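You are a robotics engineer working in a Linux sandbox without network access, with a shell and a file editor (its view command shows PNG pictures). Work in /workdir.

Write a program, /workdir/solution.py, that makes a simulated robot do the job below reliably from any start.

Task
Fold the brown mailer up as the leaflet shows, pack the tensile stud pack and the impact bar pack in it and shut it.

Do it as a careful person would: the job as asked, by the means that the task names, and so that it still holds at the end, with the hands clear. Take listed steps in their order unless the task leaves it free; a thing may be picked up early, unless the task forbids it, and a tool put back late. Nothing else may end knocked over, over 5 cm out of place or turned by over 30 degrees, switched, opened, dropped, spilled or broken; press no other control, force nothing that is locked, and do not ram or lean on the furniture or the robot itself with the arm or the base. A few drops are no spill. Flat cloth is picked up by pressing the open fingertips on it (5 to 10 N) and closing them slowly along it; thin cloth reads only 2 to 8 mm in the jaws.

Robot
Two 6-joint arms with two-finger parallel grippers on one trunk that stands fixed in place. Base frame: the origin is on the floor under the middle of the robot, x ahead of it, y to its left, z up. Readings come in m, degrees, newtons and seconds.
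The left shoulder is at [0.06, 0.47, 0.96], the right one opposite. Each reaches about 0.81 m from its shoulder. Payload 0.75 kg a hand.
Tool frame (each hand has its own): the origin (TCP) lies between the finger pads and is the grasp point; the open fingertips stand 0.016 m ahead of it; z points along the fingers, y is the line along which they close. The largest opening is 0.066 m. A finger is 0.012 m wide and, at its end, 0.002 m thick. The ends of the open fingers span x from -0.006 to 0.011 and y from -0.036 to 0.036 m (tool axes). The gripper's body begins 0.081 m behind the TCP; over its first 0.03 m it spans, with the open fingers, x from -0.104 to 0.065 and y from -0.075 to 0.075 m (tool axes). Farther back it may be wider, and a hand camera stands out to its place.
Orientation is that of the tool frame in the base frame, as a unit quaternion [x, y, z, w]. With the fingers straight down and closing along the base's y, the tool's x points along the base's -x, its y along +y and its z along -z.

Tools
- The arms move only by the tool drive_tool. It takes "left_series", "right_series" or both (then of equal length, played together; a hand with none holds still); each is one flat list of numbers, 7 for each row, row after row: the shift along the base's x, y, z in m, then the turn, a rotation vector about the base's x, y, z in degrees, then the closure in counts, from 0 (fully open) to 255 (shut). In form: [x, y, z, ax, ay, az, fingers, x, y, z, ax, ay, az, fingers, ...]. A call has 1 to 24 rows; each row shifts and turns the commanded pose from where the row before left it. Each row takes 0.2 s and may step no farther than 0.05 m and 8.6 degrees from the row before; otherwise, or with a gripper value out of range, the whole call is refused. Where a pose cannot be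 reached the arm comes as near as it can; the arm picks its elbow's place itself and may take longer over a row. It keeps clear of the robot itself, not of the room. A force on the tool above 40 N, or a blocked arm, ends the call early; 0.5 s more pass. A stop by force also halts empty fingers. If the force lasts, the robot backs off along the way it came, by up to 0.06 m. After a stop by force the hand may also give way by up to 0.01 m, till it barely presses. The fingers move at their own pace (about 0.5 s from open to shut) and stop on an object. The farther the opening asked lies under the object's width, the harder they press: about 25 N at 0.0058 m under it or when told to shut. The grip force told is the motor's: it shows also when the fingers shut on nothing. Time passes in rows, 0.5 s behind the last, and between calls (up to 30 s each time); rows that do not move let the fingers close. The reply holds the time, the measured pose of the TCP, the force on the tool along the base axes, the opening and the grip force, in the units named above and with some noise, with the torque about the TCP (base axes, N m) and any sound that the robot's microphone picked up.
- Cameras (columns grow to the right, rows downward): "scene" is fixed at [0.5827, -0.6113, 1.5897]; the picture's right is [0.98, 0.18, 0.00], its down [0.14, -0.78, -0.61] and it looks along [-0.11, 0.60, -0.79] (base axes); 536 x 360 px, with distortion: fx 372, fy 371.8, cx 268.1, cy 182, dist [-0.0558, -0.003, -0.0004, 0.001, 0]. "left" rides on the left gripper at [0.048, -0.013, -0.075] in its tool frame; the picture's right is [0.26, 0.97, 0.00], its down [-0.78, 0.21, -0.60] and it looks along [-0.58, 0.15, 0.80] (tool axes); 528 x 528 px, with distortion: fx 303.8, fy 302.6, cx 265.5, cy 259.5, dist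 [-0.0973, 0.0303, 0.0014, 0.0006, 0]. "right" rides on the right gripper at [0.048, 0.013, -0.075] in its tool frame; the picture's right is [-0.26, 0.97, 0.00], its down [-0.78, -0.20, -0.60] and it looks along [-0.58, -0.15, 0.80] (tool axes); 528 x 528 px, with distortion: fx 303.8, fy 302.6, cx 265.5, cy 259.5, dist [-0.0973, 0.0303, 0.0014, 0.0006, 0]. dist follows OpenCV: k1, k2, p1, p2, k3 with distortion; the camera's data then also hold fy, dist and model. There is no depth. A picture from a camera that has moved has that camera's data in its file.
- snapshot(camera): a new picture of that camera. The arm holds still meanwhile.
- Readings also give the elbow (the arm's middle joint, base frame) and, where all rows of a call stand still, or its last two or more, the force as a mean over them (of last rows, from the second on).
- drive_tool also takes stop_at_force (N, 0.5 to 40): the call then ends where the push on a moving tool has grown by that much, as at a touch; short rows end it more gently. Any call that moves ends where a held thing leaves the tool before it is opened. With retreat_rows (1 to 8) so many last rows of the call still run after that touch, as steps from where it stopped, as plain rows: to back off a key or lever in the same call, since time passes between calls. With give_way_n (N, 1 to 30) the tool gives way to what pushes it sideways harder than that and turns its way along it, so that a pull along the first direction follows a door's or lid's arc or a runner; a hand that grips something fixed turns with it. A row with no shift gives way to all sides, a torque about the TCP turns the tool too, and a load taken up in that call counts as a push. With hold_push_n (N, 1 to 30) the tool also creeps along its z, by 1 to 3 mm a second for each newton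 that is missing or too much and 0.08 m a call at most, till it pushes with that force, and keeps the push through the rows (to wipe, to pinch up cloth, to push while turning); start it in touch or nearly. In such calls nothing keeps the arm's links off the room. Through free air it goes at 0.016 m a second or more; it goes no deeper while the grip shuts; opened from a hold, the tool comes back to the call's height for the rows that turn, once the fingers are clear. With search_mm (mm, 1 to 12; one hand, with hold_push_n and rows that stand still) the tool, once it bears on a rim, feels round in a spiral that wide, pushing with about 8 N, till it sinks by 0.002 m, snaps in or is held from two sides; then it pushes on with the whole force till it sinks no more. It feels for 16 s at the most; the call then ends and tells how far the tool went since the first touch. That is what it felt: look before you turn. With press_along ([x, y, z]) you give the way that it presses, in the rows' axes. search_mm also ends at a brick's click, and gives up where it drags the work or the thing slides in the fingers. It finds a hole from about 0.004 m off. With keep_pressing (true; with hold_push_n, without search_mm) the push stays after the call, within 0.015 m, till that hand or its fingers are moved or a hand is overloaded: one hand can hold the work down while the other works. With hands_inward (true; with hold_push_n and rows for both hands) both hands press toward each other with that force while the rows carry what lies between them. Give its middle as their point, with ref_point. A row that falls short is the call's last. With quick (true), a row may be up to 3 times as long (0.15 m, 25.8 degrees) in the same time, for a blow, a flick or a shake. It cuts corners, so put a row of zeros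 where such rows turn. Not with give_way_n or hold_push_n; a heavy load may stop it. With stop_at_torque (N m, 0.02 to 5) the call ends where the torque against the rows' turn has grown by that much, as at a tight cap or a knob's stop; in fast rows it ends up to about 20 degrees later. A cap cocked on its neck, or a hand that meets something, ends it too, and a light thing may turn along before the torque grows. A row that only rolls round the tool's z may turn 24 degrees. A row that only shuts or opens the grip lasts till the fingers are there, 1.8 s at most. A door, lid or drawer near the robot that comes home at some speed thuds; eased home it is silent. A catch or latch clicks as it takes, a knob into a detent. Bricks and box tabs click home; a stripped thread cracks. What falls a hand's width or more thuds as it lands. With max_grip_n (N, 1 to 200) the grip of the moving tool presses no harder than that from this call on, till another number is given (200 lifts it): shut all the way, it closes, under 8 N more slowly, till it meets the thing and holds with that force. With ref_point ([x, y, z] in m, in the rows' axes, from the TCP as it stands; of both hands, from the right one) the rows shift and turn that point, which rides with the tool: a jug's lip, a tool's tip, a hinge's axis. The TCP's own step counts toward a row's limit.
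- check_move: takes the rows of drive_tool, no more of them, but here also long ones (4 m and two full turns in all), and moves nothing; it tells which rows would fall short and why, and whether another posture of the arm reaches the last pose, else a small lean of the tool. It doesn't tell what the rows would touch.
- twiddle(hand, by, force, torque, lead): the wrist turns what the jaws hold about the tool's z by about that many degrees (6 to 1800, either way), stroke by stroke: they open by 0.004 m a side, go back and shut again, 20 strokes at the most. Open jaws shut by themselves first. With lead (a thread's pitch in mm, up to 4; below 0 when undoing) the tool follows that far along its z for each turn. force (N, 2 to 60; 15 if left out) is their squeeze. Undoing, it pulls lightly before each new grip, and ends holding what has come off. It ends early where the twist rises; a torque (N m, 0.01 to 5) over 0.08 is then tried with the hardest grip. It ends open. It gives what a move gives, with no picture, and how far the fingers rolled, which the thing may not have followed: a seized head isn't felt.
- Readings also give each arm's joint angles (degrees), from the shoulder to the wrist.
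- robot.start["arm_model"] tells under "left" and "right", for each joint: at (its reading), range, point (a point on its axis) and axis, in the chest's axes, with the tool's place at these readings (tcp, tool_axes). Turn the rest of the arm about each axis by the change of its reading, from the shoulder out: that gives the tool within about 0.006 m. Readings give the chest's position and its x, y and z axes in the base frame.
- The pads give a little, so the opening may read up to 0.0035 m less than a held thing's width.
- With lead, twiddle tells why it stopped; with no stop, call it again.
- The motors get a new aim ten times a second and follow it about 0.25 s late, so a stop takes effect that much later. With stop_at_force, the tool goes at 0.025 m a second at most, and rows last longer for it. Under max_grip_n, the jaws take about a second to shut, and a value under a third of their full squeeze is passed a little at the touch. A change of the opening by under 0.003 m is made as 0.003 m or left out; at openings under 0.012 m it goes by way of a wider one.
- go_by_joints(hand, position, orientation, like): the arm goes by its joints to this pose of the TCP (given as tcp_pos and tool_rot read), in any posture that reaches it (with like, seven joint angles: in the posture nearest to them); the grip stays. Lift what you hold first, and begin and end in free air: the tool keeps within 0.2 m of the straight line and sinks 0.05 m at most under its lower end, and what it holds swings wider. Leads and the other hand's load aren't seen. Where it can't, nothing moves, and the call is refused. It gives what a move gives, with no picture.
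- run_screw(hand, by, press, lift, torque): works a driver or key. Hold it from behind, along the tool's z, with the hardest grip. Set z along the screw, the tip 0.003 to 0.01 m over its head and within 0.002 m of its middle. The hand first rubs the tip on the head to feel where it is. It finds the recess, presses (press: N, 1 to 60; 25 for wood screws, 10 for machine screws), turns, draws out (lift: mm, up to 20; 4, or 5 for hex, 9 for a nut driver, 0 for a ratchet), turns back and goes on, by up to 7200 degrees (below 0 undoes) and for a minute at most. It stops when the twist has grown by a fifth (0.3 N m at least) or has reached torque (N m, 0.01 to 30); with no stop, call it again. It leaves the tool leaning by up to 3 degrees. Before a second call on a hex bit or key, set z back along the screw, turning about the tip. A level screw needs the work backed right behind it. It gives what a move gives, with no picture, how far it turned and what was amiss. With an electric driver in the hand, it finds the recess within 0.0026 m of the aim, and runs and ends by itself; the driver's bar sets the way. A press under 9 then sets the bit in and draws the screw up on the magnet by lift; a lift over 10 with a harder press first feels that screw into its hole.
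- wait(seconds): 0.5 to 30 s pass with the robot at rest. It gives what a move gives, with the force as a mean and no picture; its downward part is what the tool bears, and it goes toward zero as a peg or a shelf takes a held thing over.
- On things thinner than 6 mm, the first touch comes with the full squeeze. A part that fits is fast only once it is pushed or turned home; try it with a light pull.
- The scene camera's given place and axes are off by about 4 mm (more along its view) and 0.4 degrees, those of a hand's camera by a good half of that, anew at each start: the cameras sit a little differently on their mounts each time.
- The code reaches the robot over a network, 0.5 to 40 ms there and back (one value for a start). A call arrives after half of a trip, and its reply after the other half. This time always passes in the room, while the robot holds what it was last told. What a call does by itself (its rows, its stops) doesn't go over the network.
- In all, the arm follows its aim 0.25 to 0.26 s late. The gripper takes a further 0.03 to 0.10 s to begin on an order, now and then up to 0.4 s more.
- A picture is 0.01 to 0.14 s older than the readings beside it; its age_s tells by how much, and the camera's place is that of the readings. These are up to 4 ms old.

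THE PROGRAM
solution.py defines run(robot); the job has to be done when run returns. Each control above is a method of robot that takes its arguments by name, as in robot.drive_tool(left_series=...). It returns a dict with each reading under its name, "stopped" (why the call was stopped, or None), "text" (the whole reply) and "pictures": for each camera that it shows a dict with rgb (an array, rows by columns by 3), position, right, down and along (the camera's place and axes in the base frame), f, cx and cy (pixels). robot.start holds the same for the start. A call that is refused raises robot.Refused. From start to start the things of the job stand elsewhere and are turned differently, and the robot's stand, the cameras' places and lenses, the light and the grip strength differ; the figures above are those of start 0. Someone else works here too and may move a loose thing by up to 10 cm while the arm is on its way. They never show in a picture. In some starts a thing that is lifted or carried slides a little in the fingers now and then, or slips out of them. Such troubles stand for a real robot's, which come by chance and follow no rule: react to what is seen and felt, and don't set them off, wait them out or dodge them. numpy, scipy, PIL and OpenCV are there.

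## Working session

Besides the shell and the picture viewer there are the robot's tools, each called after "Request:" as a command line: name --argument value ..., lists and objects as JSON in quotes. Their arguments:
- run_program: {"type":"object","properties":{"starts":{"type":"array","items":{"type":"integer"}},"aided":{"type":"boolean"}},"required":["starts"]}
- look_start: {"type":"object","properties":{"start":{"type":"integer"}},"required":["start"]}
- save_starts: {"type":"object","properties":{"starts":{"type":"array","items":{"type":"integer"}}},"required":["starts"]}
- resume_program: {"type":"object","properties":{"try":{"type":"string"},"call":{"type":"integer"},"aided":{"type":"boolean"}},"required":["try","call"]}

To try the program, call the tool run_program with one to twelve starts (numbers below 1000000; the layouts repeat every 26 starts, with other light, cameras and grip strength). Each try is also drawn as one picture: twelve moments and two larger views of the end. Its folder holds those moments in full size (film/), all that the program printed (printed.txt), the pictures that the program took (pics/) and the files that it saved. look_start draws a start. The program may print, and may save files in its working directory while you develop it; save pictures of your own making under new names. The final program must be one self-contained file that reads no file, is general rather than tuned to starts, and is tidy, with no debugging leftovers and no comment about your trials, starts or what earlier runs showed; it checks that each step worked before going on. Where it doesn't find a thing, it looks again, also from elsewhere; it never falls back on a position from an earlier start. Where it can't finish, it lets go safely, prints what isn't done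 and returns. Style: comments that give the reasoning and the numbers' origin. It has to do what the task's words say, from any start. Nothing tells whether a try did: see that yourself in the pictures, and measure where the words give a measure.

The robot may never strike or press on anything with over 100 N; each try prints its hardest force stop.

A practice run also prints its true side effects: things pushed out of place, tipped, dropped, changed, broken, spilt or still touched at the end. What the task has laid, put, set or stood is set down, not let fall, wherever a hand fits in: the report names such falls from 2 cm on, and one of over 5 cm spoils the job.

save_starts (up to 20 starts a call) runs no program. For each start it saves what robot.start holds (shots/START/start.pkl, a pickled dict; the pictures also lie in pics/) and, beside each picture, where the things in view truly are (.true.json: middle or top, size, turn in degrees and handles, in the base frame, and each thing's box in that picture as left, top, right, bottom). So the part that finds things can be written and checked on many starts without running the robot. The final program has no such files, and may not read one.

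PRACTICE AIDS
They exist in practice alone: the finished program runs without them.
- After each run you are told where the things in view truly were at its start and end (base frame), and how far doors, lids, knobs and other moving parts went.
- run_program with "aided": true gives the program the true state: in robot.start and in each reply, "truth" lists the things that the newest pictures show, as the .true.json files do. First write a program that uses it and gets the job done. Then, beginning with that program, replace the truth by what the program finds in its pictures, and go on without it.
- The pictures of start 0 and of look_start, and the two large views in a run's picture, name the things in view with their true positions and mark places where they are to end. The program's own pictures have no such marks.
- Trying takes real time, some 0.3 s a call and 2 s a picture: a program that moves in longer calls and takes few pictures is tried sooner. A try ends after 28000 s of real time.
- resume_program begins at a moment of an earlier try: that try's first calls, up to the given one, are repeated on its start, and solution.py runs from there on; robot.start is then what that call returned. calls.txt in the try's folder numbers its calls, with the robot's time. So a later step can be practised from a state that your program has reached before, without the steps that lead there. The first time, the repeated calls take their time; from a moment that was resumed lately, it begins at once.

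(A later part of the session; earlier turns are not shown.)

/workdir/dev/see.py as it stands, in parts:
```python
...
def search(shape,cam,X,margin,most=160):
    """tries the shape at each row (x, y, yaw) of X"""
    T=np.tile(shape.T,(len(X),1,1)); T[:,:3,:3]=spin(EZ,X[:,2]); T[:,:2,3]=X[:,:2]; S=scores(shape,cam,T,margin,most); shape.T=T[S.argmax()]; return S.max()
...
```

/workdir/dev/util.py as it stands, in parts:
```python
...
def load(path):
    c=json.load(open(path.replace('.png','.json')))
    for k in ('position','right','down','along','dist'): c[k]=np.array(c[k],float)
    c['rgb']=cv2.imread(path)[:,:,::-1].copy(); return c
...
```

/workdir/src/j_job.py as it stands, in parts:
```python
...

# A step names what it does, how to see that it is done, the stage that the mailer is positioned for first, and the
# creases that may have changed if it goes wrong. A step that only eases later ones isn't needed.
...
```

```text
truly, parts that move: brown mailer left outer wall turns from 90 (shut) to 0 (open) degrees: 0 at the start, 0 to 90.5 on the way, 89.6 at the end; brown mailer left wall top turns from 90 (shut) to 0 (open) degrees: 0 at the start, -1.2 to 98.2 on the way, 80.9 at the end; brown mailer left front ear turns from 90 (shut) to 0 (open) degrees: -0 at the start, -20.9 to 158.3 on the way, 89.5 at the end; brown mailer front wall turns from 90 (shut) to 0 (open) degrees: 0 at the start, 0 to 144 on the way, 89.2 at the end; brown mailer left back ear turns from 90 (shut) to 0 (open) degrees: 0 at the start, -26 to 153.2 on the way, 89.6 at the end; brown mailer back wall turns from 90 (shut) to 0 (open) degrees: -0 at the start, -0 to 145.8 on the way, 91.2 at the end; brown mailer left inner wall turns from 90 (shut) to 0 (open) degrees: 0 at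 the start, -0.9 to 107.3 on the way, 98.4 at the end; brown mailer right outer wall turns from 90 (shut) to 0 (open) degrees: 0 at the start, 0 to 90.4 on the way, 89.5 at the end
The mailer is folded, packed and shut.

start 255: the program ran to its end; ended at 1515 s after 756 calls; force stops 0; side effects: none; picture: runs/118_start255/film.png
truly, at the start (base frame, m): brown mailer middle [0.369, 0.101, 0.741], turned -62.0 degrees; tensile stud pack middle [0.674, -0.163, 0.756], turned -142.0 degrees; brown mailer inside top [0.373, 0.103, 0.743], turned -62.0 degrees; impact bar pack middle [0.615, -0.087, 0.756], turned -142.0 degrees; brown mailer left back ear middle [0.391, 0.251, 0.741], turned to 0.0 degrees (shut 90.0, open 0.0); brown mailer left outer wall middle [0.309, 0.214, 0.741], turned to 0.0 degrees (shut 90.0, open 0.0); brown mailer back wall middle [0.45, 0.144, 0.741], turned to -0.0 degrees (shut 90.0, open 0.0); brown mailer left wall top middle [0.294, 0.243, 0.741], turned to 0.0 degrees (shut 90.0, open 0.0); brown mailer left inner wall middle [0.279, 0.271, 0.741], turned to 0.0 degrees (shut 90.0, open 0.0); brown mailer left lid wing middle [0.479, 0.282, 0.741], turned to 0.0 degrees (shut 90.0, open 0.0); brown mailer left front ear middle [0.233, 0.167, 0.741], turned to -0.0 degrees (shut 90.0, open 0.0); brown mailer front wall middle [0.289, 0.058, 0.741], turned to 0.0 degrees (shut 90.0, open 0.0); brown mailer lid middle [0.529, 0.186, 0.741], turned to -0.0 degrees (shut 90.0, open 0.0); brown mailer right back ear middle [0.506, 0.035, 0.741], turned to 0.0 degrees (shut 90.0, open 0.0); brown mailer right outer wall middle [0.43, -0.012, 0.741], turned to 0.0 degrees (shut 90.0, open 0.0); brown mailer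 right lid wing middle [0.581, 0.09, 0.741], turned to 0.0 degrees (shut 90.0, open 0.0)
truly, at the end (base frame, m): brown mailer left wall top middle [0.356, 0.143, 0.801], turned to 79.9 degrees (shut 90.0, open 0.0); brown mailer left outer wall middle [0.356, 0.146, 0.771], turned to 89.6 degrees (shut 90.0, open 0.0); brown mailer left lid wing middle [0.357, 0.135, 0.776], turned to 89.0 degrees (shut 90.0, open 0.0); brown mailer left inner wall middle [0.357, 0.139, 0.773], turned to 99.3 degrees (shut 90.0, open 0.0); brown mailer right wall top middle [0.378, -0.046, 0.801], turned to 80.1 degrees (shut 90.0, open 0.0); brown mailer lid middle [0.368, 0.049, 0.798], turned to 91.0 degrees (shut 90.0, open 0.0); brown mailer right outer wall middle [0.379, -0.049, 0.771], turned to 89.6 degrees (shut 90.0, open 0.0); brown mailer right inner wall middle [0.378, -0.042, 0.773], turned to 99.1 degrees (shut 90.0, open 0.0); brown mailer front wall middle [0.306, 0.041, 0.771], turned to 89.2 degrees (shut 90.0, open 0.0); brown mailer tuck flap middle [0.309, 0.042, 0.77], turned to 88.6 degrees (shut 90.0, open 0.0); brown mailer back wall middle [0.428, 0.056, 0.771], turned to 91.2 degrees (shut 90.0, open 0.0); mailer leaflet middle [0.644, 0.439, 0.873], turned -39.0 degrees
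truly, parts that move: brown mailer left back ear turns from 90 (shut) to 0 (open) degrees: 0 at the start, -29.7 to 152.4 on the way, 89.6 at the end; brown mailer left outer wall turns from 90 (shut) to 0 (open) degrees: 0 at the start, 0 to 90.5 on the way, 89.6 at the end; brown mailer back wall turns from 90 (shut) to 0 (open) degrees: -0 at the start, -0 to 147.6 on the way, 91.2 at the end; brown mailer left wall top turns from 90 (shut) to 0 (open) degrees: 0 at the start, 0 to 98.2 on the way, 79.9 at the end; brown mailer left inner wall turns from 90 (shut) to 0 (open) degrees: 0 at the start, 0 to 107.2 on the way, 99.3 at the end; brown mailer left lid wing turns from 90 (shut) to 0 (open) degrees: 0 at the start, -0.5 to 91.4 on the way, 89 at the end; brown mailer left front ear turns from 90 (shut) to 0 (open) degrees: -0 at the start, -25.2 to 159.3 on the way, 89.5 at the end; brown mailer front wall turns from 90 (shut) to 0 (open) degrees: 0 at the start, 0 to 145.7 on the way, 89.2 at the end
The mailer is folded, packed and shut.

start 256: the program ran to its end; ended at 1602 s after 813 calls; force stops 0; side effects: none; picture: runs/118_start256/film.png
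truly, at the start (base frame, m): brown mailer middle [0.355, 0.045, 0.741], turned -29.0 degrees; tensile stud pack middle [0.683, -0.151, 0.756], turned -78.0 degrees; brown mailer inside top [0.357, 0.049, 0.743], turned -29.0 degrees; impact bar pack middle [0.589, -0.17, 0.756], turned -78.0 degrees; brown mailer right front ear middle [0.418, -0.093, 0.741], turned to -0.0 degrees (shut 90.0, open 0.0); brown mailer front wall middle [0.31, -0.034, 0.741], turned to 0.0 degrees (shut 90.0, open 0.0); brown mailer left outer wall middle [0.243, 0.108, 0.741], turned to 0.0 degrees (shut 90.0, open 0.0); brown mailer right wall top middle [0.495, -0.033, 0.741], turned to 0.0 degrees (shut 90.0, open 0.0); brown mailer right outer wall middle [0.466, -0.017, 0.741], turned to 0.0 degrees (shut 90.0, open 0.0); brown mailer right inner wall middle [0.523, -0.049, 0.741], turned to 0.0 degrees (shut 90.0, open 0.0); brown mailer left wall top middle [0.214, 0.124, 0.741], turned to 0.0 degrees (shut 90.0, open 0.0); brown mailer left back ear middle [0.292, 0.183, 0.741], turned to 0.0 degrees (shut 90.0, open 0.0); brown mailer left inner wall middle [0.186, 0.14, 0.741], turned to 0.0 degrees (shut 90.0, open 0.0); brown mailer left front ear middle [0.204, 0.027, 0.741], turned to -0.0 degrees (shut 90.0, open 0.0); brown mailer back wall middle [0.399, 0.125, 0.741], turned to -0.0 degrees (shut 90.0, open 0.0); dispatch board middle [0.636, -0.161, 0.744], turned -78.0 degrees
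truly, at the end (base frame, m): brown mailer left wall top middle [0.372, 0.132, 0.801], turned to 80.4 degrees (shut 90.0, open 0.0); brown mailer left outer wall middle [0.372, 0.135, 0.771], turned to 89.6 degrees (shut 90.0, open 0.0); brown mailer left lid wing middle [0.373, 0.124, 0.776], turned to 89.0 degrees (shut 90.0, open 0.0); brown mailer left inner wall middle [0.372, 0.128, 0.773], turned to 98.8 degrees (shut 90.0, open 0.0); brown mailer right wall top middle [0.39, -0.058, 0.801], turned to 81.1 degrees (shut 90.0, open 0.0); brown mailer right outer wall middle [0.39, -0.061, 0.771], turned to 89.6 degrees (shut 90.0, open 0.0); brown mailer lid middle [0.381, 0.037, 0.798], turned to 91.0 degrees (shut 90.0, open 0.0); brown mailer right inner wall middle [0.39, -0.054, 0.773], turned to 98.1 degrees (shut 90.0, open 0.0); brown mailer right lid wing middle [0.389, -0.05, 0.776], turned to 88.9 degrees (shut 90.0, open 0.0); brown mailer front wall middle [0.319, 0.031, 0.771], turned to 89.2 degrees (shut 90.0, open 0.0); brown mailer back wall middle [0.442, 0.043, 0.771], turned to 91.2 degrees (shut 90.0, open 0.0); dispatch board middle [0.636, -0.161, 0.744], turned -78.0 degrees
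truly, parts that move: brown mailer right front ear turns from 90 (shut) to 0 (open) degrees: -0 at the start, -16.5 to 150.4 on the way, 89.5 at the end; brown mailer front wall turns from 90 (shut) to 0 (open) degrees: 0 at the start, 0 to 142.7 on the way, 89.2 at the end; brown mailer left outer wall turns from 90 (shut) to 0 (open) degrees: 0 at the start, 0 to 90.5 on the way, 89.6 at the end; brown mailer right wall top turns from 90 (shut) to 0 (open) degrees: 0 at the start, -0.1 to 98.2 on the way, 81.1 at the end; brown mailer right outer wall turns from 90 (shut) to 0 (open) degrees: 0 at the start, 0 to 90.4 on the way, 89.6 at the end; brown mailer right inner wall turns from 90 (shut) to 0 (open) degrees: 0 at the start, 0 to 109.9 on the way, 98.1 at the end; brown mailer left wall top turns from 90 (shut) to 0 (open) degrees: 0 at the start, -1.9 to 98.3 on the way, 80.4 at the end; brown mailer left back ear turns from 90 (shut) to 0 (open) degrees: 0 at the start, -21.1 to 153.4 on the way, 89.6 at the end
The mailer is folded, packed and shut.

start 257: the program ran to its end; ended at 1470 s after 740 calls; force stops 0; side effects: none; picture: runs/118_start257/film.png
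truly, at the start (base frame, m): brown mailer middle [0.328, 0.038, 0.741], turned -22.0 degrees; tensile stud pack middle [0.58, -0.146, 0.756], turned 63.0 degrees; brown mailer inside top [0.33, 0.042, 0.743], turned -22.0 degrees; impact bar pack middle [0.666, -0.189, 0.756], turned 63.0 degrees; brown mailer right front ear middle [0.407, -0.091, 0.741], turned to -0.0 degrees (shut 90.0, open 0.0); brown mailer front wall middle [0.294, -0.046, 0.741], turned to 0.0 degrees (shut 90.0, open 0.0); brown mailer back wall middle [0.363, 0.123, 0.741], turned to -0.0 degrees (shut 90.0, open 0.0); brown mailer right outer wall middle [0.447, -0.01, 0.741], turned to 0.0 degrees (shut 90.0, open 0.0); brown mailer right wall top middle [0.477, -0.023, 0.741], turned to 0.0 degrees (shut 90.0, open 0.0); brown mailer left back ear middle [0.249, 0.168, 0.741], turned to 0.0 degrees (shut 90.0, open 0.0); brown mailer right inner wall middle [0.507, -0.035, 0.741], turned to 0.0 degrees (shut 90.0, open 0.0); brown mailer lid middle [0.397, 0.205, 0.741], turned to -0.0 degrees (shut 90.0, open 0.0); brown mailer left outer wall middle [0.21, 0.087, 0.741], turned to 0.0 degrees (shut 90.0, open 0.0); brown mailer right back ear middle [0.476, 0.075, 0.741], turned to 0.0 degrees (shut 90.0, open 0.0); brown mailer left lid wing middle [0.297, 0.248, 0.741], turned to 0.0 degrees (shut 90.0, open 0.0); brown mailer left wall top middle [0.18, 0.099, 0.741], turned to 0.0 degrees (shut 90.0, open 0.0)
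truly, at the end (base frame, m): brown mailer left wall top middle [0.364, 0.16, 0.801], turned to 80.2 degrees (shut 90.0, open 0.0); brown mailer left outer wall middle [0.363, 0.164, 0.771], turned to 89.6 degrees (shut 90.0, open 0.0); brown mailer left lid wing middle [0.364, 0.152, 0.776], turned to 89.0 degrees (shut 90.0, open 0.0); brown mailer left inner wall middle [0.364, 0.156, 0.773], turned to 99.1 degrees (shut 90.0, open 0.0); brown mailer lid middle [0.374, 0.066, 0.798], turned to 91.0 degrees (shut 90.0, open 0.0); brown mailer front wall middle [0.312, 0.059, 0.771], turned to 89.2 degrees (shut 90.0, open 0.0); brown mailer tuck flap middle [0.315, 0.059, 0.77], turned to 88.6 degrees (shut 90.0, open 0.0); brown mailer back wall middle [0.434, 0.072, 0.771], turned to 91.3 degrees (shut 90.0, open 0.0); brown mailer right wall top middle [0.384, -0.029, 0.801], turned to 80.1 degrees (shut 90.0, open 0.0); brown mailer right outer wall middle [0.384, -0.032, 0.771], turned to 89.6 degrees (shut 90.0, open 0.0); brown mailer right inner wall middle [0.383, -0.025, 0.773], turned to 99.1 degrees (shut 90.0, open 0.0); mailer leaflet middle [0.65, 0.433, 0.873], turned -33.0 degrees; dispatch board middle [0.623, -0.167, 0.744], turned 63.0 degrees
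truly, parts that move: brown mailer right front ear turns from 90 (shut) to 0 (open) degrees: -0 at the start, -24.2 to 147.9 on the way, 89.5 at the end; brown mailer front wall turns from 90 (shut) to 0 (open) degrees: 0 at the start, 0 to 145.4 on the way, 89.2 at the end; brown mailer back wall turns from 90 (shut) to 0 (open) degrees: -0 at the start, -0 to 146.3 on the way, 91.3 at the end; brown mailer right outer wall turns from 90 (shut) to 0 (open) degrees: 0 at the start, 0 to 90.4 on the way, 89.6 at the end; brown mailer right wall top turns from 90 (shut) to 0 (open) degrees: 0 at the start, -1 to 98.3 on the way, 80.1 at the end; brown mailer left back ear turns from 90 (shut) to 0 (open) degrees: 0 at the start, -27.2 to 153.7 on the way, 89.6 at the end; brown mailer right inner wall turns from 90 (shut) to 0 (open) degrees: 0 at the start, 0 to 110.1 on the way, 99.1 at the end; brown mailer lid turns from 90 (shut) to 0 (open) degrees: -0 at the start, -39 to 91 on the way, 91 at the end
The mailer is folded, packed and shut.
```

```bash
cd /workdir && ls runs/118_start245/film runs/118_start245 && ls runs/118_start245/pics | wc -l && ls runs/118_start245/pics | tail -30 && tail -5 runs/118_start245/calls.txt | cut -c1-200
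```

```text
runs/118_start245:
calls.txt
film
film.png
pics
printed.txt
solution.py

runs/118_start245/film:
00_0s.png
01_107s.png
02_372s.png
03_612s.png
04_809s.png
05_983s.png
06_1133s.png
07_1230s.png
08_1289s.png
09_1332s.png
10_1552s.png
11_1603s.png
334
798_right.json
798_right.png
799_scene.json
799_scene.png
806_right.json
806_right.png
807_scene.json
807_scene.png
821_right.json
821_right.png
822_scene.json
822_scene.png
853_left.json
853_left.png
854_right.json
854_right.png
855_scene.json
855_scene.png
861_right.json
861_right.png
862_scene.json
862_scene.png
870_left.json
870_left.png
871_right.json
871_right.png
872_scene.json
872_scene.png
876_scene.json
876_scene.png
828 1591.7 s snapshot
829 1596.0 s drive_tool
830 1601.3 s drive_tool
831 1602.9 s drive_tool
832 1602.9 s snapshot
```

View /workdir/runs/118_start250/film.png

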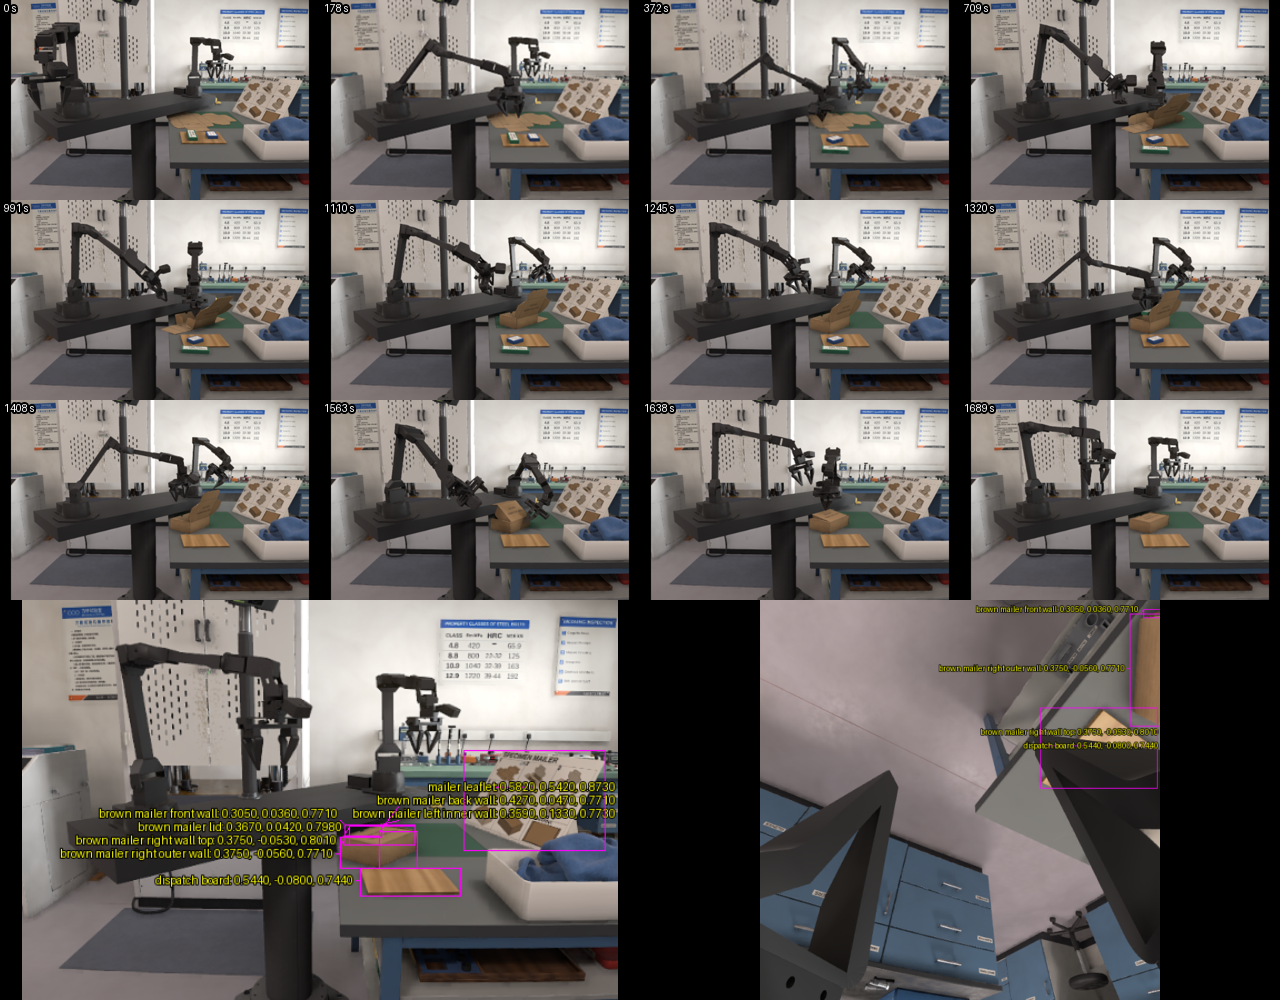

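```bash
cd /workdir && cat > dev/inside.py <<'E'
"""Montage of the left hand's last picture before the lid comes down, for each given try."""
import sys, glob, json, re
import numpy as np, cv2
tiles=[]
for d in sys.argv[2:]:
    files=sorted(glob.glob(d+'/pics/*_right.png')+glob.glob(d+'/pics/*_left.png'), key=lambda f:int(re.search(r'/(\d+)_[a-z]+.png',f).group(1)))
    best=None
    for f in files[-45:]:
        im=cv2.imread(f); j=json.load(open(f[:-3]+'json'))
        # window round the box's place
        P=np.array([.365,.05,.76])-np.array(j['position'])
        z=P@j['along']
        if z<.05: continue
        u,v=j['cx']+j['f']*(P@j['right'])/z, j['cy']+j['f']*(P@j['down'])/z
        r=j['f']*.085/z
        m=np.zeros(im.shape[:2],np.uint8); cv2.circle(m,(int(u),int(v)),int(r),1,-1)
        h,s,val=np.moveaxis(cv2.cvtColor(im,cv2.COLOR_BGR2HSV).astype(int),-1,0)
        blue=((h>100)&(h<125)&(s>110)&(m>0)).sum(); white=((s<50)&(val>130)&(m>0)).sum()
        score=min(blue*4,white)*z*z
        if blue>60 and white>200: best=(f,u,v,r)
    if best is None: print(d,'none'); tiles.append(np.zeros((320,320,3),np.uint8)); continue
    f,u,v,r=best; im=cv2.imread(f)
    t=cv2.resize(im,(320,320),interpolation=cv2.INTER_AREA)
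    cv2.putText(t,f.replace('runs/','').replace('/pics/',' '),(4,14),0,.42,(0,255,255),1)
    tiles.append(t)
while len(tiles)%4: tiles.append(np.zeros((320,320,3),np.uint8))
cv2.imwrite(sys.argv[1],np.vstack([np.hstack(tiles[i:i+4]) for i in range(0,len(tiles),4)]))
E
python dev/inside.py view/inside118.png runs/118_*
```

```text
(no output)
```

View /workdir/view/inside118.png

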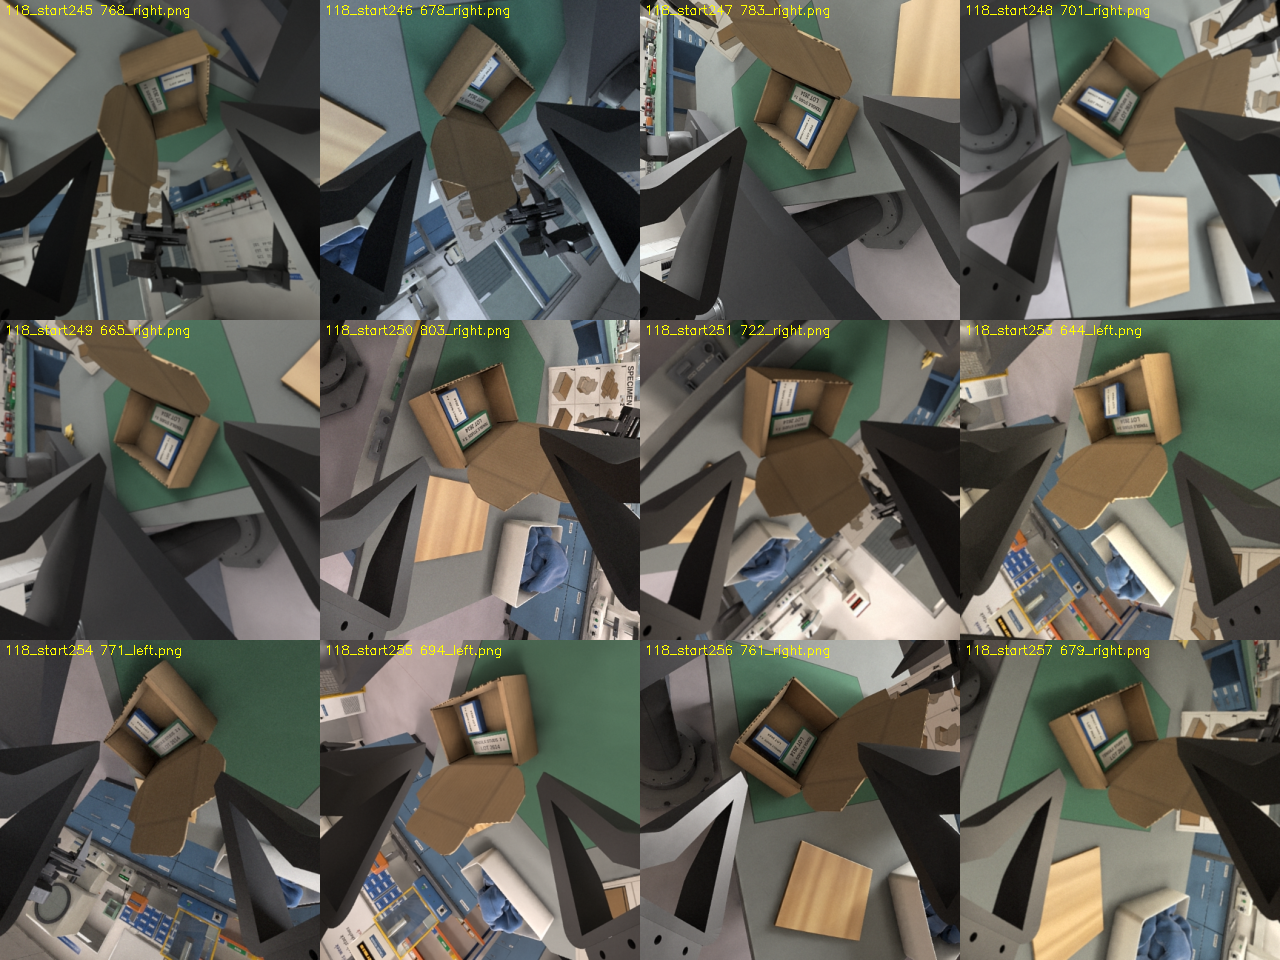

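Request:
run_program --starts '[233,234,235,236,237,238,239,240,241,242,243,244]' --aided false

```text
start 233: the program ran to its end; ended at 1671 s after 828 calls; force stops 0; side effects: none; picture: runs/119_start233/film.png
truly, at the start (base frame, m): brown mailer middle [0.38, 0.102, 0.741], turned -56.0 degrees; tensile stud pack middle [0.572, -0.138, 0.756], turned 135.0 degrees; brown mailer inside top [0.383, 0.104, 0.743], turned -56.0 degrees; impact bar pack middle [0.64, -0.07, 0.756], turned 135.0 degrees; brown mailer left back ear middle [0.386, 0.254, 0.741], turned to 0.0 degrees (shut 90.0, open 0.0); brown mailer left outer wall middle [0.309, 0.208, 0.741], turned to 0.0 degrees (shut 90.0, open 0.0); brown mailer left wall top middle [0.29, 0.236, 0.741], turned to 0.0 degrees (shut 90.0, open 0.0); brown mailer left inner wall middle [0.272, 0.262, 0.741], turned to 0.0 degrees (shut 90.0, open 0.0); brown mailer back wall middle [0.456, 0.153, 0.741], turned to -0.0 degrees (shut 90.0, open 0.0); brown mailer left lid wing middle [0.47, 0.294, 0.741], turned to 0.0 degrees (shut 90.0, open 0.0); brown mailer left front ear middle [0.237, 0.154, 0.741], turned to -0.0 degrees (shut 90.0, open 0.0); brown mailer lid middle [0.53, 0.203, 0.741], turned to -0.0 degrees (shut 90.0, open 0.0); brown mailer front wall middle [0.304, 0.051, 0.741], turned to 0.0 degrees (shut 90.0, open 0.0); brown mailer right back ear middle [0.522, 0.051, 0.741], turned to 0.0 degrees (shut 90.0, open 0.0); brown mailer right outer wall middle [0.451, -0.004, 0.741], turned to 0.0 degrees (shut 90.0, open 0.0); brown mailer tuck flap middle [0.601, 0.25, 0.741], turned to -0.0 degrees (shut 90.0, open 0.0)
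truly, at the end (base frame, m): brown mailer left wall top middle [0.366, 0.15, 0.801], turned to 80.2 degrees (shut 90.0, open 0.0); brown mailer left outer wall middle [0.366, 0.153, 0.771], turned to 89.6 degrees (shut 90.0, open 0.0); brown mailer left lid wing middle [0.366, 0.142, 0.776], turned to 89.0 degrees (shut 90.0, open 0.0); brown mailer left inner wall middle [0.366, 0.146, 0.773], turned to 99.0 degrees (shut 90.0, open 0.0); brown mailer lid middle [0.374, 0.055, 0.798], turned to 90.9 degrees (shut 90.0, open 0.0); brown mailer right wall top middle [0.381, -0.04, 0.801], turned to 80.2 degrees (shut 90.0, open 0.0); brown mailer front wall middle [0.312, 0.05, 0.771], turned to 89.1 degrees (shut 90.0, open 0.0); brown mailer back wall middle [0.434, 0.06, 0.771], turned to 91.3 degrees (shut 90.0, open 0.0); brown mailer right outer wall middle [0.381, -0.043, 0.771], turned to 89.6 degrees (shut 90.0, open 0.0); brown mailer right inner wall middle [0.381, -0.036, 0.773], turned to 99.0 degrees (shut 90.0, open 0.0); dispatch board middle [0.606, -0.104, 0.744], turned 135.0 degrees; mailer leaflet middle [0.686, 0.504, 0.873], turned -39.0 degrees
truly, parts that move: brown mailer left back ear turns from 90 (shut) to 0 (open) degrees: 0 at the start, -35.2 to 152.2 on the way, 89.6 at the end; brown mailer left outer wall turns from 90 (shut) to 0 (open) degrees: 0 at the start, 0 to 90.3 on the way, 89.6 at the end; brown mailer left wall top turns from 90 (shut) to 0 (open) degrees: 0 at the start, 0 to 98.2 on the way, 80.2 at the end; brown mailer left inner wall turns from 90 (shut) to 0 (open) degrees: 0 at the start, 0 to 109.5 on the way, 99 at the end; brown mailer back wall turns from 90 (shut) to 0 (open) degrees: -0 at the start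, -0 to 148.5 on the way, 91.3 at the end; brown mailer left lid wing turns from 90 (shut) to 0 (open) degrees: 0 at the start, -0.4 to 93.7 on the way, 89 at the end; brown mailer left front ear turns from 90 (shut) to 0 (open) degrees: -0 at the start, -17 to 153.5 on the way, 89.5 at the end; brown mailer lid turns from 90 (shut) to 0 (open) degrees: -0 at the start, -41.8 to 91 on the way, 90.9 at the end
The mailer is folded, packed and shut.

start 234: the program ran to its end; ended at 1595 s after 826 calls; force stops 0; side effects: none; picture: runs/119_start234/film.png
truly, at the start (base frame, m): brown mailer middle [0.348, 0.115, 0.741], turned -66.0 degrees; tensile stud pack middle [0.628, -0.234, 0.756], turned 173.0 degrees; brown mailer inside top [0.351, 0.117, 0.743], turned -66.0 degrees; impact bar pack middle [0.639, -0.139, 0.756], turned 173.0 degrees; brown mailer front wall middle [0.265, 0.079, 0.741], turned to 0.0 degrees (shut 90.0, open 0.0); brown mailer left outer wall middle [0.296, 0.232, 0.741], turned to 0.0 degrees (shut 90.0, open 0.0); brown mailer back wall middle [0.431, 0.152, 0.741], turned to -0.0 degrees (shut 90.0, open 0.0); brown mailer left front ear middle [0.216, 0.191, 0.741], turned to -0.0 degrees (shut 90.0, open 0.0); brown mailer right front ear middle [0.315, -0.033, 0.741], turned to -0.0 degrees (shut 90.0, open 0.0); brown mailer left wall top middle [0.283, 0.262, 0.741], turned to 0.0 degrees (shut 90.0, open 0.0); brown mailer left back ear middle [0.38, 0.263, 0.741], turned to 0.0 degrees (shut 90.0, open 0.0); brown mailer right inner wall middle [0.426, -0.061, 0.741], turned to 0.0 degrees (shut 90.0, open 0.0); brown mailer right outer wall middle [0.399, -0.002, 0.741], turned to 0.0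 degrees (shut 90.0, open 0.0); brown mailer right wall top middle [0.413, -0.032, 0.741], turned to 0.0 degrees (shut 90.0, open 0.0); brown mailer left inner wall middle [0.27, 0.292, 0.741], turned to 0.0 degrees (shut 90.0, open 0.0); brown mailer right back ear middle [0.479, 0.04, 0.741], turned to 0.0 degrees (shut 90.0, open 0.0)
truly, at the end (base frame, m): brown mailer left wall top middle [0.366, 0.146, 0.801], turned to 80.2 degrees (shut 90.0, open 0.0); brown mailer left outer wall middle [0.366, 0.149, 0.771], turned to 89.6 degrees (shut 90.0, open 0.0); brown mailer left lid wing middle [0.367, 0.138, 0.776], turned to 89.0 degrees (shut 90.0, open 0.0); brown mailer left inner wall middle [0.367, 0.142, 0.773], turned to 99.0 degrees (shut 90.0, open 0.0); brown mailer lid middle [0.379, 0.051, 0.798], turned to 91.0 degrees (shut 90.0, open 0.0); brown mailer right wall top middle [0.39, -0.043, 0.801], turned to 80.2 degrees (shut 90.0, open 0.0); brown mailer front wall middle [0.317, 0.044, 0.771], turned to 89.2 degrees (shut 90.0, open 0.0); brown mailer tuck flap middle [0.32, 0.044, 0.77], turned to 88.6 degrees (shut 90.0, open 0.0); brown mailer back wall middle [0.439, 0.059, 0.771], turned to 91.2 degrees (shut 90.0, open 0.0); brown mailer right outer wall middle [0.391, -0.046, 0.771], turned to 89.6 degrees (shut 90.0, open 0.0); brown mailer right inner wall middle [0.39, -0.039, 0.773], turned to 99.0 degrees (shut 90.0, open 0.0); dispatch board middle [0.634, -0.186, 0.744], turned 173.0 degrees; mailer leaflet middle [0.716, 0.39, 0.873], turned -34.0 degrees
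truly, parts that move: brown mailer front wall turns from 90 (shut) to 0 (open) degrees: 0 at the start, 0 to 146.1 on the way, 89.2 at the end; brown mailer left outer wall turns from 90 (shut) to 0 (open) degrees: 0 at the start, 0 to 90.4 on the way, 89.6 at the end; brown mailer back wall turns from 90 (shut) to 0 (open) degrees: -0 at the start, -0 to 146.8 on the way, 91.2 at the end; brown mailer left front ear turns from 90 (shut) to 0 (open) degrees: -0 at the start, -26.2 to 154.1 on the way, 89.5 at the end; brown mailer right front ear turns from 90 (shut) to 0 (open) degrees: -0 at the start, -26.2 to 149.7 on the way, 89.5 at the end; brown mailer left wall top turns from 90 (shut) to 0 (open) degrees: 0 at the start, -0.8 to 98.2 on the way, 80.2 at the end; brown mailer left back ear turns from 90 (shut) to 0 (open) degrees: 0 at the start, -28 to 154.7 on the way, 89.6 at the end; brown mailer right inner wall turns from 90 (shut) to 0 (open) degrees: 0 at the start, 0 to 109.7 on the way, 99 at the end
The mailer is folded, packed and shut.

start 235: the program ran to its end; ended at 1629 s after 828 calls; force stops 0; side effects: none; picture: runs/119_start235/film.png
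truly, at the start (base frame, m): brown mailer middle [0.301, 0.149, 0.741], turned -55.0 degrees; tensile stud pack middle [0.538, -0.149, 0.756], turned 150.0 degrees; brown mailer inside top [0.304, 0.151, 0.743], turned -55.0 degrees; impact bar pack middle [0.586, -0.066, 0.756], turned 150.0 degrees; brown mailer back wall middle [0.375, 0.202, 0.741], turned to -0.0 degrees (shut 90.0, open 0.0); brown mailer front wall middle [0.227, 0.097, 0.741], turned to 0.0 degrees (shut 90.0, open 0.0); brown mailer right outer wall middle [0.375, 0.045, 0.741], turned to 0.0 degrees (shut 90.0, open 0.0); brown mailer left outer wall middle [0.227, 0.254, 0.741], turned to 0.0 degrees (shut 90.0, open 0.0); brown mailer right back ear middle [0.444, 0.101, 0.741], turned to 0.0 degrees (shut 90.0, open 0.0); brown mailer left back ear middle [0.303, 0.301, 0.741], turned to 0.0 degrees (shut 90.0, open 0.0); brown mailer right wall top middle [0.394, 0.018, 0.741], turned to 0.0 degrees (shut 90.0, open 0.0); brown mailer right front ear middle [0.298, -0.003, 0.741], turned to -0.0 degrees (shut 90.0, open 0.0); brown mailer lid middle [0.448, 0.253, 0.741], turned to -0.0 degrees (shut 90.0, open 0.0); brown mailer left wall top middle [0.208, 0.28, 0.741], turned to 0.0 degrees (shut 90.0, open 0.0); brown mailer left front ear middle [0.157, 0.197, 0.741], turned to -0.0 degrees (shut 90.0, open 0.0); brown mailer right inner wall middle [0.412, -0.009, 0.741], turned to 0.0 degrees (shut 90.0, open 0.0)
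truly, at the end (base frame, m): brown mailer left wall top middle [0.364, 0.152, 0.801], turned to 80.1 degrees (shut 90.0, open 0.0); brown mailer left outer wall middle [0.364, 0.155, 0.771], turned to 89.6 degrees (shut 90.0, open 0.0); brown mailer left lid wing middle [0.364, 0.144, 0.776], turned to 89.0 degrees (shut 90.0, open 0.0); brown mailer left inner wall middle [0.364, 0.148, 0.773], turned to 99.1 degrees (shut 90.0, open 0.0); brown mailer lid middle [0.366, 0.056, 0.798], turned to 90.9 degrees (shut 90.0, open 0.0); brown mailer right wall top middle [0.367, -0.039, 0.801], turned to 80.6 degrees (shut 90.0, open 0.0); brown mailer front wall middle [0.304, 0.055, 0.771], turned to 89.1 degrees (shut 90.0, open 0.0); brown mailer right outer wall middle [0.367, -0.042, 0.771], turned to 89.6 degrees (shut 90.0, open 0.0); brown mailer back wall middle [0.426, 0.058, 0.771], turned to 91.3 degrees (shut 90.0, open 0.0); brown mailer right inner wall middle [0.367, -0.035, 0.773], turned to 98.6 degrees (shut 90.0, open 0.0); mailer leaflet middle [0.62, 0.477, 0.873], turned -41.0 degrees; dispatch board middle [0.562, -0.108, 0.744], turned 150.0 degrees
truly, parts that move: brown mailer back wall turns from 90 (shut) to 0 (open) degrees: -0 at the start, -0 to 147.3 on the way, 91.3 at the end; brown mailer front wall turns from 90 (shut) to 0 (open) degrees: 0 at the start, 0 to 143.8 on the way, 89.1 at the end; brown mailer right outer wall turns from 90 (shut) to 0 (open) degrees: 0 at the start, 0 to 90.4 on the way, 89.6 at the end; brown mailer left outer wall turns from 90 (shut) to 0 (open) degrees: 0 at the start, 0 to 90.4 on the way, 89.6 at the end; brown mailer right back ear turns from 90 (shut) to 0 (open) degrees: 0 at the start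, -29.3 to 148.8 on the way, 89.6 at the end; brown mailer left back ear turns from 90 (shut) to 0 (open) degrees: 0 at the start, -29.3 to 151.7 on the way, 89.6 at the end; brown mailer right wall top turns from 90 (shut) to 0 (open) degrees: 0 at the start, 0 to 98 on the way, 80.6 at the end; brown mailer right front ear turns from 90 (shut) to 0 (open) degrees: -0 at the start, -19.9 to 150.2 on the way, 89.5 at the end
The mailer is folded, packed and shut.

start 236: the program ran to its end; ended at 1594 s after 814 calls; force stops 0; side effects: none; picture: runs/119_start236/film.png
truly, at the start (base frame, m): brown mailer middle [0.339, 0.1, 0.741], turned -67.0 degrees; tensile stud pack middle [0.54, -0.181, 0.756], turned 138.0 degrees; brown mailer inside top [0.342, 0.101, 0.743], turned -67.0 degrees; impact bar pack middle [0.604, -0.11, 0.756], turned 138.0 degrees; brown mailer right inner wall middle [0.413, -0.079, 0.741], turned to 0.0 degrees (shut 90.0, open 0.0); brown mailer right wall top middle [0.401, -0.049, 0.741], turned to 0.0 degrees (shut 90.0, open 0.0); brown mailer left outer wall middle [0.289, 0.218, 0.741], turned to 0.0 degrees (shut 90.0, open 0.0); brown mailer right front ear middle [0.303, -0.048, 0.741], turned to -0.0 degrees (shut 90.0, open 0.0); brown mailer back wall middle [0.423, 0.135, 0.741], turned to -0.0 degrees (shut 90.0, open 0.0); brown mailer front wall middle [0.255, 0.064, 0.741], turned to 0.0 degrees (shut 90.0, open 0.0); brown mailer right outer wall middle [0.388, -0.019, 0.741], turned to 0.0 degrees (shut 90.0, open 0.0); brown mailer left wall top middle [0.276, 0.248, 0.741], turned to 0.0 degrees (shut 90.0, open 0.0); brown mailer left back ear middle [0.374, 0.247, 0.741],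 turned to 0.0 degrees (shut 90.0, open 0.0); brown mailer left front ear middle [0.209, 0.178, 0.741], turned to -0.0 degrees (shut 90.0, open 0.0); brown mailer left inner wall middle [0.264, 0.278, 0.741], turned to 0.0 degrees (shut 90.0, open 0.0); dispatch board middle [0.572, -0.146, 0.744], turned 138.0 degrees
truly, at the end (base frame, m): brown mailer left wall top middle [0.367, 0.169, 0.801], turned to 79.9 degrees (shut 90.0, open 0.0); brown mailer left outer wall middle [0.367, 0.172, 0.771], turned to 89.6 degrees (shut 90.0, open 0.0); brown mailer left lid wing middle [0.368, 0.161, 0.776], turned to 89.0 degrees (shut 90.0, open 0.0); brown mailer left inner wall middle [0.367, 0.165, 0.773], turned to 99.3 degrees (shut 90.0, open 0.0); brown mailer lid middle [0.378, 0.074, 0.798], turned to 91.0 degrees (shut 90.0, open 0.0); brown mailer front wall middle [0.316, 0.068, 0.771], turned to 89.2 degrees (shut 90.0, open 0.0); brown mailer tuck flap middle [0.319, 0.068, 0.77], turned to 88.6 degrees (shut 90.0, open 0.0); brown mailer back wall middle [0.438, 0.081, 0.771], turned to 91.2 degrees (shut 90.0, open 0.0); brown mailer right wall top middle [0.388, -0.02, 0.801], turned to 80.2 degrees (shut 90.0, open 0.0); mailer leaflet middle [0.619, 0.448, 0.873], turned -40.0 degrees; brown mailer right outer wall middle [0.388, -0.023, 0.771], turned to 89.6 degrees (shut 90.0, open 0.0); brown mailer right inner wall middle [0.388, -0.016, 0.773], turned to 99.0 degrees (shut 90.0, open 0.0); brown mailer right lid wing middle [0.387, -0.012, 0.776], turned to 89.0 degrees (shut 90.0, open 0.0); dispatch board middle [0.574, -0.143, 0.744], turned 138.0 degrees
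truly, parts that move: brown mailer right inner wall turns from 90 (shut) to 0 (open) degrees: 0 at the start, 0 to 110 on the way, 99 at the end; brown mailer right wall top turns from 90 (shut) to 0 (open) degrees: 0 at the start, 0 to 98.2 on the way, 80.2 at the end; brown mailer left outer wall turns from 90 (shut) to 0 (open) degrees: 0 at the start, 0 to 90.5 on the way, 89.6 at the end; brown mailer right front ear turns from 90 (shut) to 0 (open) degrees: -0 at the start, -22.7 to 142.1 on the way, 89.5 at the end; brown mailer back wall turns from 90 (shut) to 0 (open) degrees: -0 at the start, -0 to 147.1 on the way, 91.2 at the end; brown mailer front wall turns from 90 (shut) to 0 (open) degrees: 0 at the start, 0 to 144.5 on the way, 89.2 at the end; brown mailer right outer wall turns from 90 (shut) to 0 (open) degrees: 0 at the start, 0 to 90.4 on the way, 89.6 at the end; brown mailer left wall top turns from 90 (shut) to 0 (open) degrees: 0 at the start, 0 to 98.2 on the way, 79.9 at the end
The mailer is folded, packed and shut.

start 237: the program ran to its end; ended at 1700 s after 868 calls; force stops 0; side effects: none; picture: runs/119_start237/film.png
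truly, at the start (base frame, m): brown mailer middle [0.346, 0.182, 0.741], turned -46.0 degrees; tensile stud pack middle [0.524, -0.091, 0.756], turned 135.0 degrees; brown mailer inside top [0.349, 0.185, 0.743], turned -46.0 degrees; impact bar pack middle [0.591, -0.023, 0.756], turned 135.0 degrees; brown mailer left back ear middle [0.327, 0.333, 0.741], turned to 0.0 degrees (shut 90.0, open 0.0); brown mailer back wall middle [0.412, 0.245, 0.741], turned to -0.0 degrees (shut 90.0, open 0.0); brown mailer left lid wing middle [0.403, 0.386, 0.741], turned to 0.0 degrees (shut 90.0, open 0.0); brown mailer left outer wall middle [0.258, 0.275, 0.741], turned to 0.0 degrees (shut 90.0, open 0.0); brown mailer lid middle [0.477, 0.306, 0.741], turned to -0.0 degrees (shut 90.0, open 0.0); brown mailer left wall top middle [0.235, 0.299, 0.741], turned to 0.0 degrees (shut 90.0, open 0.0); brown mailer right front ear middle [0.365, 0.032, 0.741], turned to -0.0 degrees (shut 90.0, open 0.0); brown mailer left inner wall middle [0.213, 0.322, 0.741], turned to 0.0 degrees (shut 90.0, open 0.0); brown mailer tuck flap middle [0.539, 0.365, 0.741], turned to -0.0 degrees (shut 90.0, open 0.0); brown mailer left front ear middle [0.196, 0.209, 0.741], turned to -0.0 degrees (shut 90.0, open 0.0); brown mailer right inner wall middle [0.479, 0.042, 0.741], turned to 0.0 degrees (shut 90.0, open 0.0); brown mailer right wall top middle [0.456, 0.066, 0.741], turned to 0.0 degrees (shut 90.0, open 0.0)
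truly, at the end (base frame, m): brown mailer left wall top middle [0.345, 0.147, 0.801], turned to 80.2 degrees (shut 90.0, open 0.0); brown mailer left outer wall middle [0.345, 0.151, 0.771], turned to 89.6 degrees (shut 90.0, open 0.0); brown mailer left lid wing middle [0.346, 0.139, 0.776], turned to 89.0 degrees (shut 90.0, open 0.0); brown mailer left inner wall middle [0.345, 0.143, 0.773], turned to 99.0 degrees (shut 90.0, open 0.0); brown mailer lid middle [0.355, 0.053, 0.798], turned to 90.9 degrees (shut 90.0, open 0.0); brown mailer right wall top middle [0.365, -0.042, 0.801], turned to 80.2 degrees (shut 90.0, open 0.0); brown mailer back wall middle [0.416, 0.059, 0.771], turned to 91.3 degrees (shut 90.0, open 0.0); brown mailer front wall middle [0.294, 0.046, 0.771], turned to 89.1 degrees (shut 90.0, open 0.0); brown mailer tuck flap middle [0.297, 0.046, 0.77], turned to 88.6 degrees (shut 90.0, open 0.0); brown mailer right outer wall middle [0.366, -0.045, 0.771], turned to 89.6 degrees (shut 90.0, open 0.0); brown mailer right inner wall middle [0.365, -0.038, 0.773], turned to 99.0 degrees (shut 90.0, open 0.0); brown mailer right lid wing middle [0.364, -0.034, 0.776], turned to 89.0 degrees (shut 90.0, open 0.0); mailer leaflet middle [0.635, 0.531, 0.873], turned -37.0 degrees; dispatch board middle [0.579, -0.078, 0.744], turned 135.0 degrees
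truly, parts that move: brown mailer left back ear turns from 90 (shut) to 0 (open) degrees: 0 at the start, -27.7 to 154.4 on the way, 89.6 at the end; brown mailer back wall turns from 90 (shut) to 0 (open) degrees: -0 at the start, -0 to 146.5 on the way, 91.3 at the end; brown mailer left lid wing turns from 90 (shut) to 0 (open) degrees: 0 at the start, -0.2 to 91.2 on the way, 89 at the end; brown mailer left outer wall turns from 90 (shut) to 0 (open) degrees: 0 at the start, 0 to 90.5 on the way, 89.6 at the end; brown mailer lid turns from 90 (shut) to 0 (open) degrees: -0 at the start, -39.3 to 91 on the way, 90.9 at the end; brown mailer left wall top turns from 90 (shut) to 0 (open) degrees: 0 at the start, -0.1 to 98.3 on the way, 80.2 at the end; brown mailer right front ear turns from 90 (shut) to 0 (open) degrees: -0 at the start, -15.9 to 152 on the way, 89.5 at the end; brown mailer left inner wall turns from 90 (shut) to 0 (open) degrees: 0 at the start, -0.1 to 109.5 on the way, 99 at the end
The mailer is folded, packed and shut.

start 238: the program ran to its end; ended at 1563 s after 784 calls; force stops 0; side effects: none; picture: runs/119_start238/film.png
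truly, at the start (base frame, m): brown mailer middle [0.371, 0.027, 0.741], turned -53.0 degrees; tensile stud pack middle [0.647, -0.148, 0.756], turned -17.0 degrees; brown mailer inside top [0.375, 0.029, 0.743], turned -53.0 degrees; impact bar pack middle [0.62, -0.24, 0.756], turned -17.0 degrees; brown mailer right front ear middle [0.374, -0.125, 0.741], turned to -0.0 degrees (shut 90.0, open 0.0); brown mailer right inner wall middle [0.488, -0.127, 0.741], turned to 0.0 degrees (shut 90.0, open 0.0); brown mailer right wall top middle [0.469, -0.101, 0.741], turned to 0.0 degrees (shut 90.0, open 0.0); brown mailer right outer wall middle [0.449, -0.075, 0.741], turned to 0.0 degrees (shut 90.0, open 0.0); brown mailer left outer wall middle [0.294, 0.129, 0.741], turned to 0.0 degrees (shut 90.0, open 0.0); brown mailer left front ear middle [0.226, 0.07, 0.741], turned to -0.0 degrees (shut 90.0, open 0.0); brown mailer left wall top middle [0.274, 0.155, 0.741], turned to 0.0 degrees (shut 90.0, open 0.0); dispatch board middle [0.634, -0.194, 0.744], turned -17.0 degrees; brown mailer left inner wall middle [0.255, 0.181, 0.741], turned to 0.0 degrees (shut 90.0, open 0.0); brown mailer front wall middle [0.299, -0.028, 0.741], turned to 0.0 degrees (shut 90.0, open 0.0); brown mailer left back ear middle [0.369, 0.179, 0.741], turned to 0.0 degrees (shut 90.0, open 0.0); brown mailer right back ear middle [0.517, -0.016, 0.741], turned to 0.0 degrees (shut 90.0, open 0.0)
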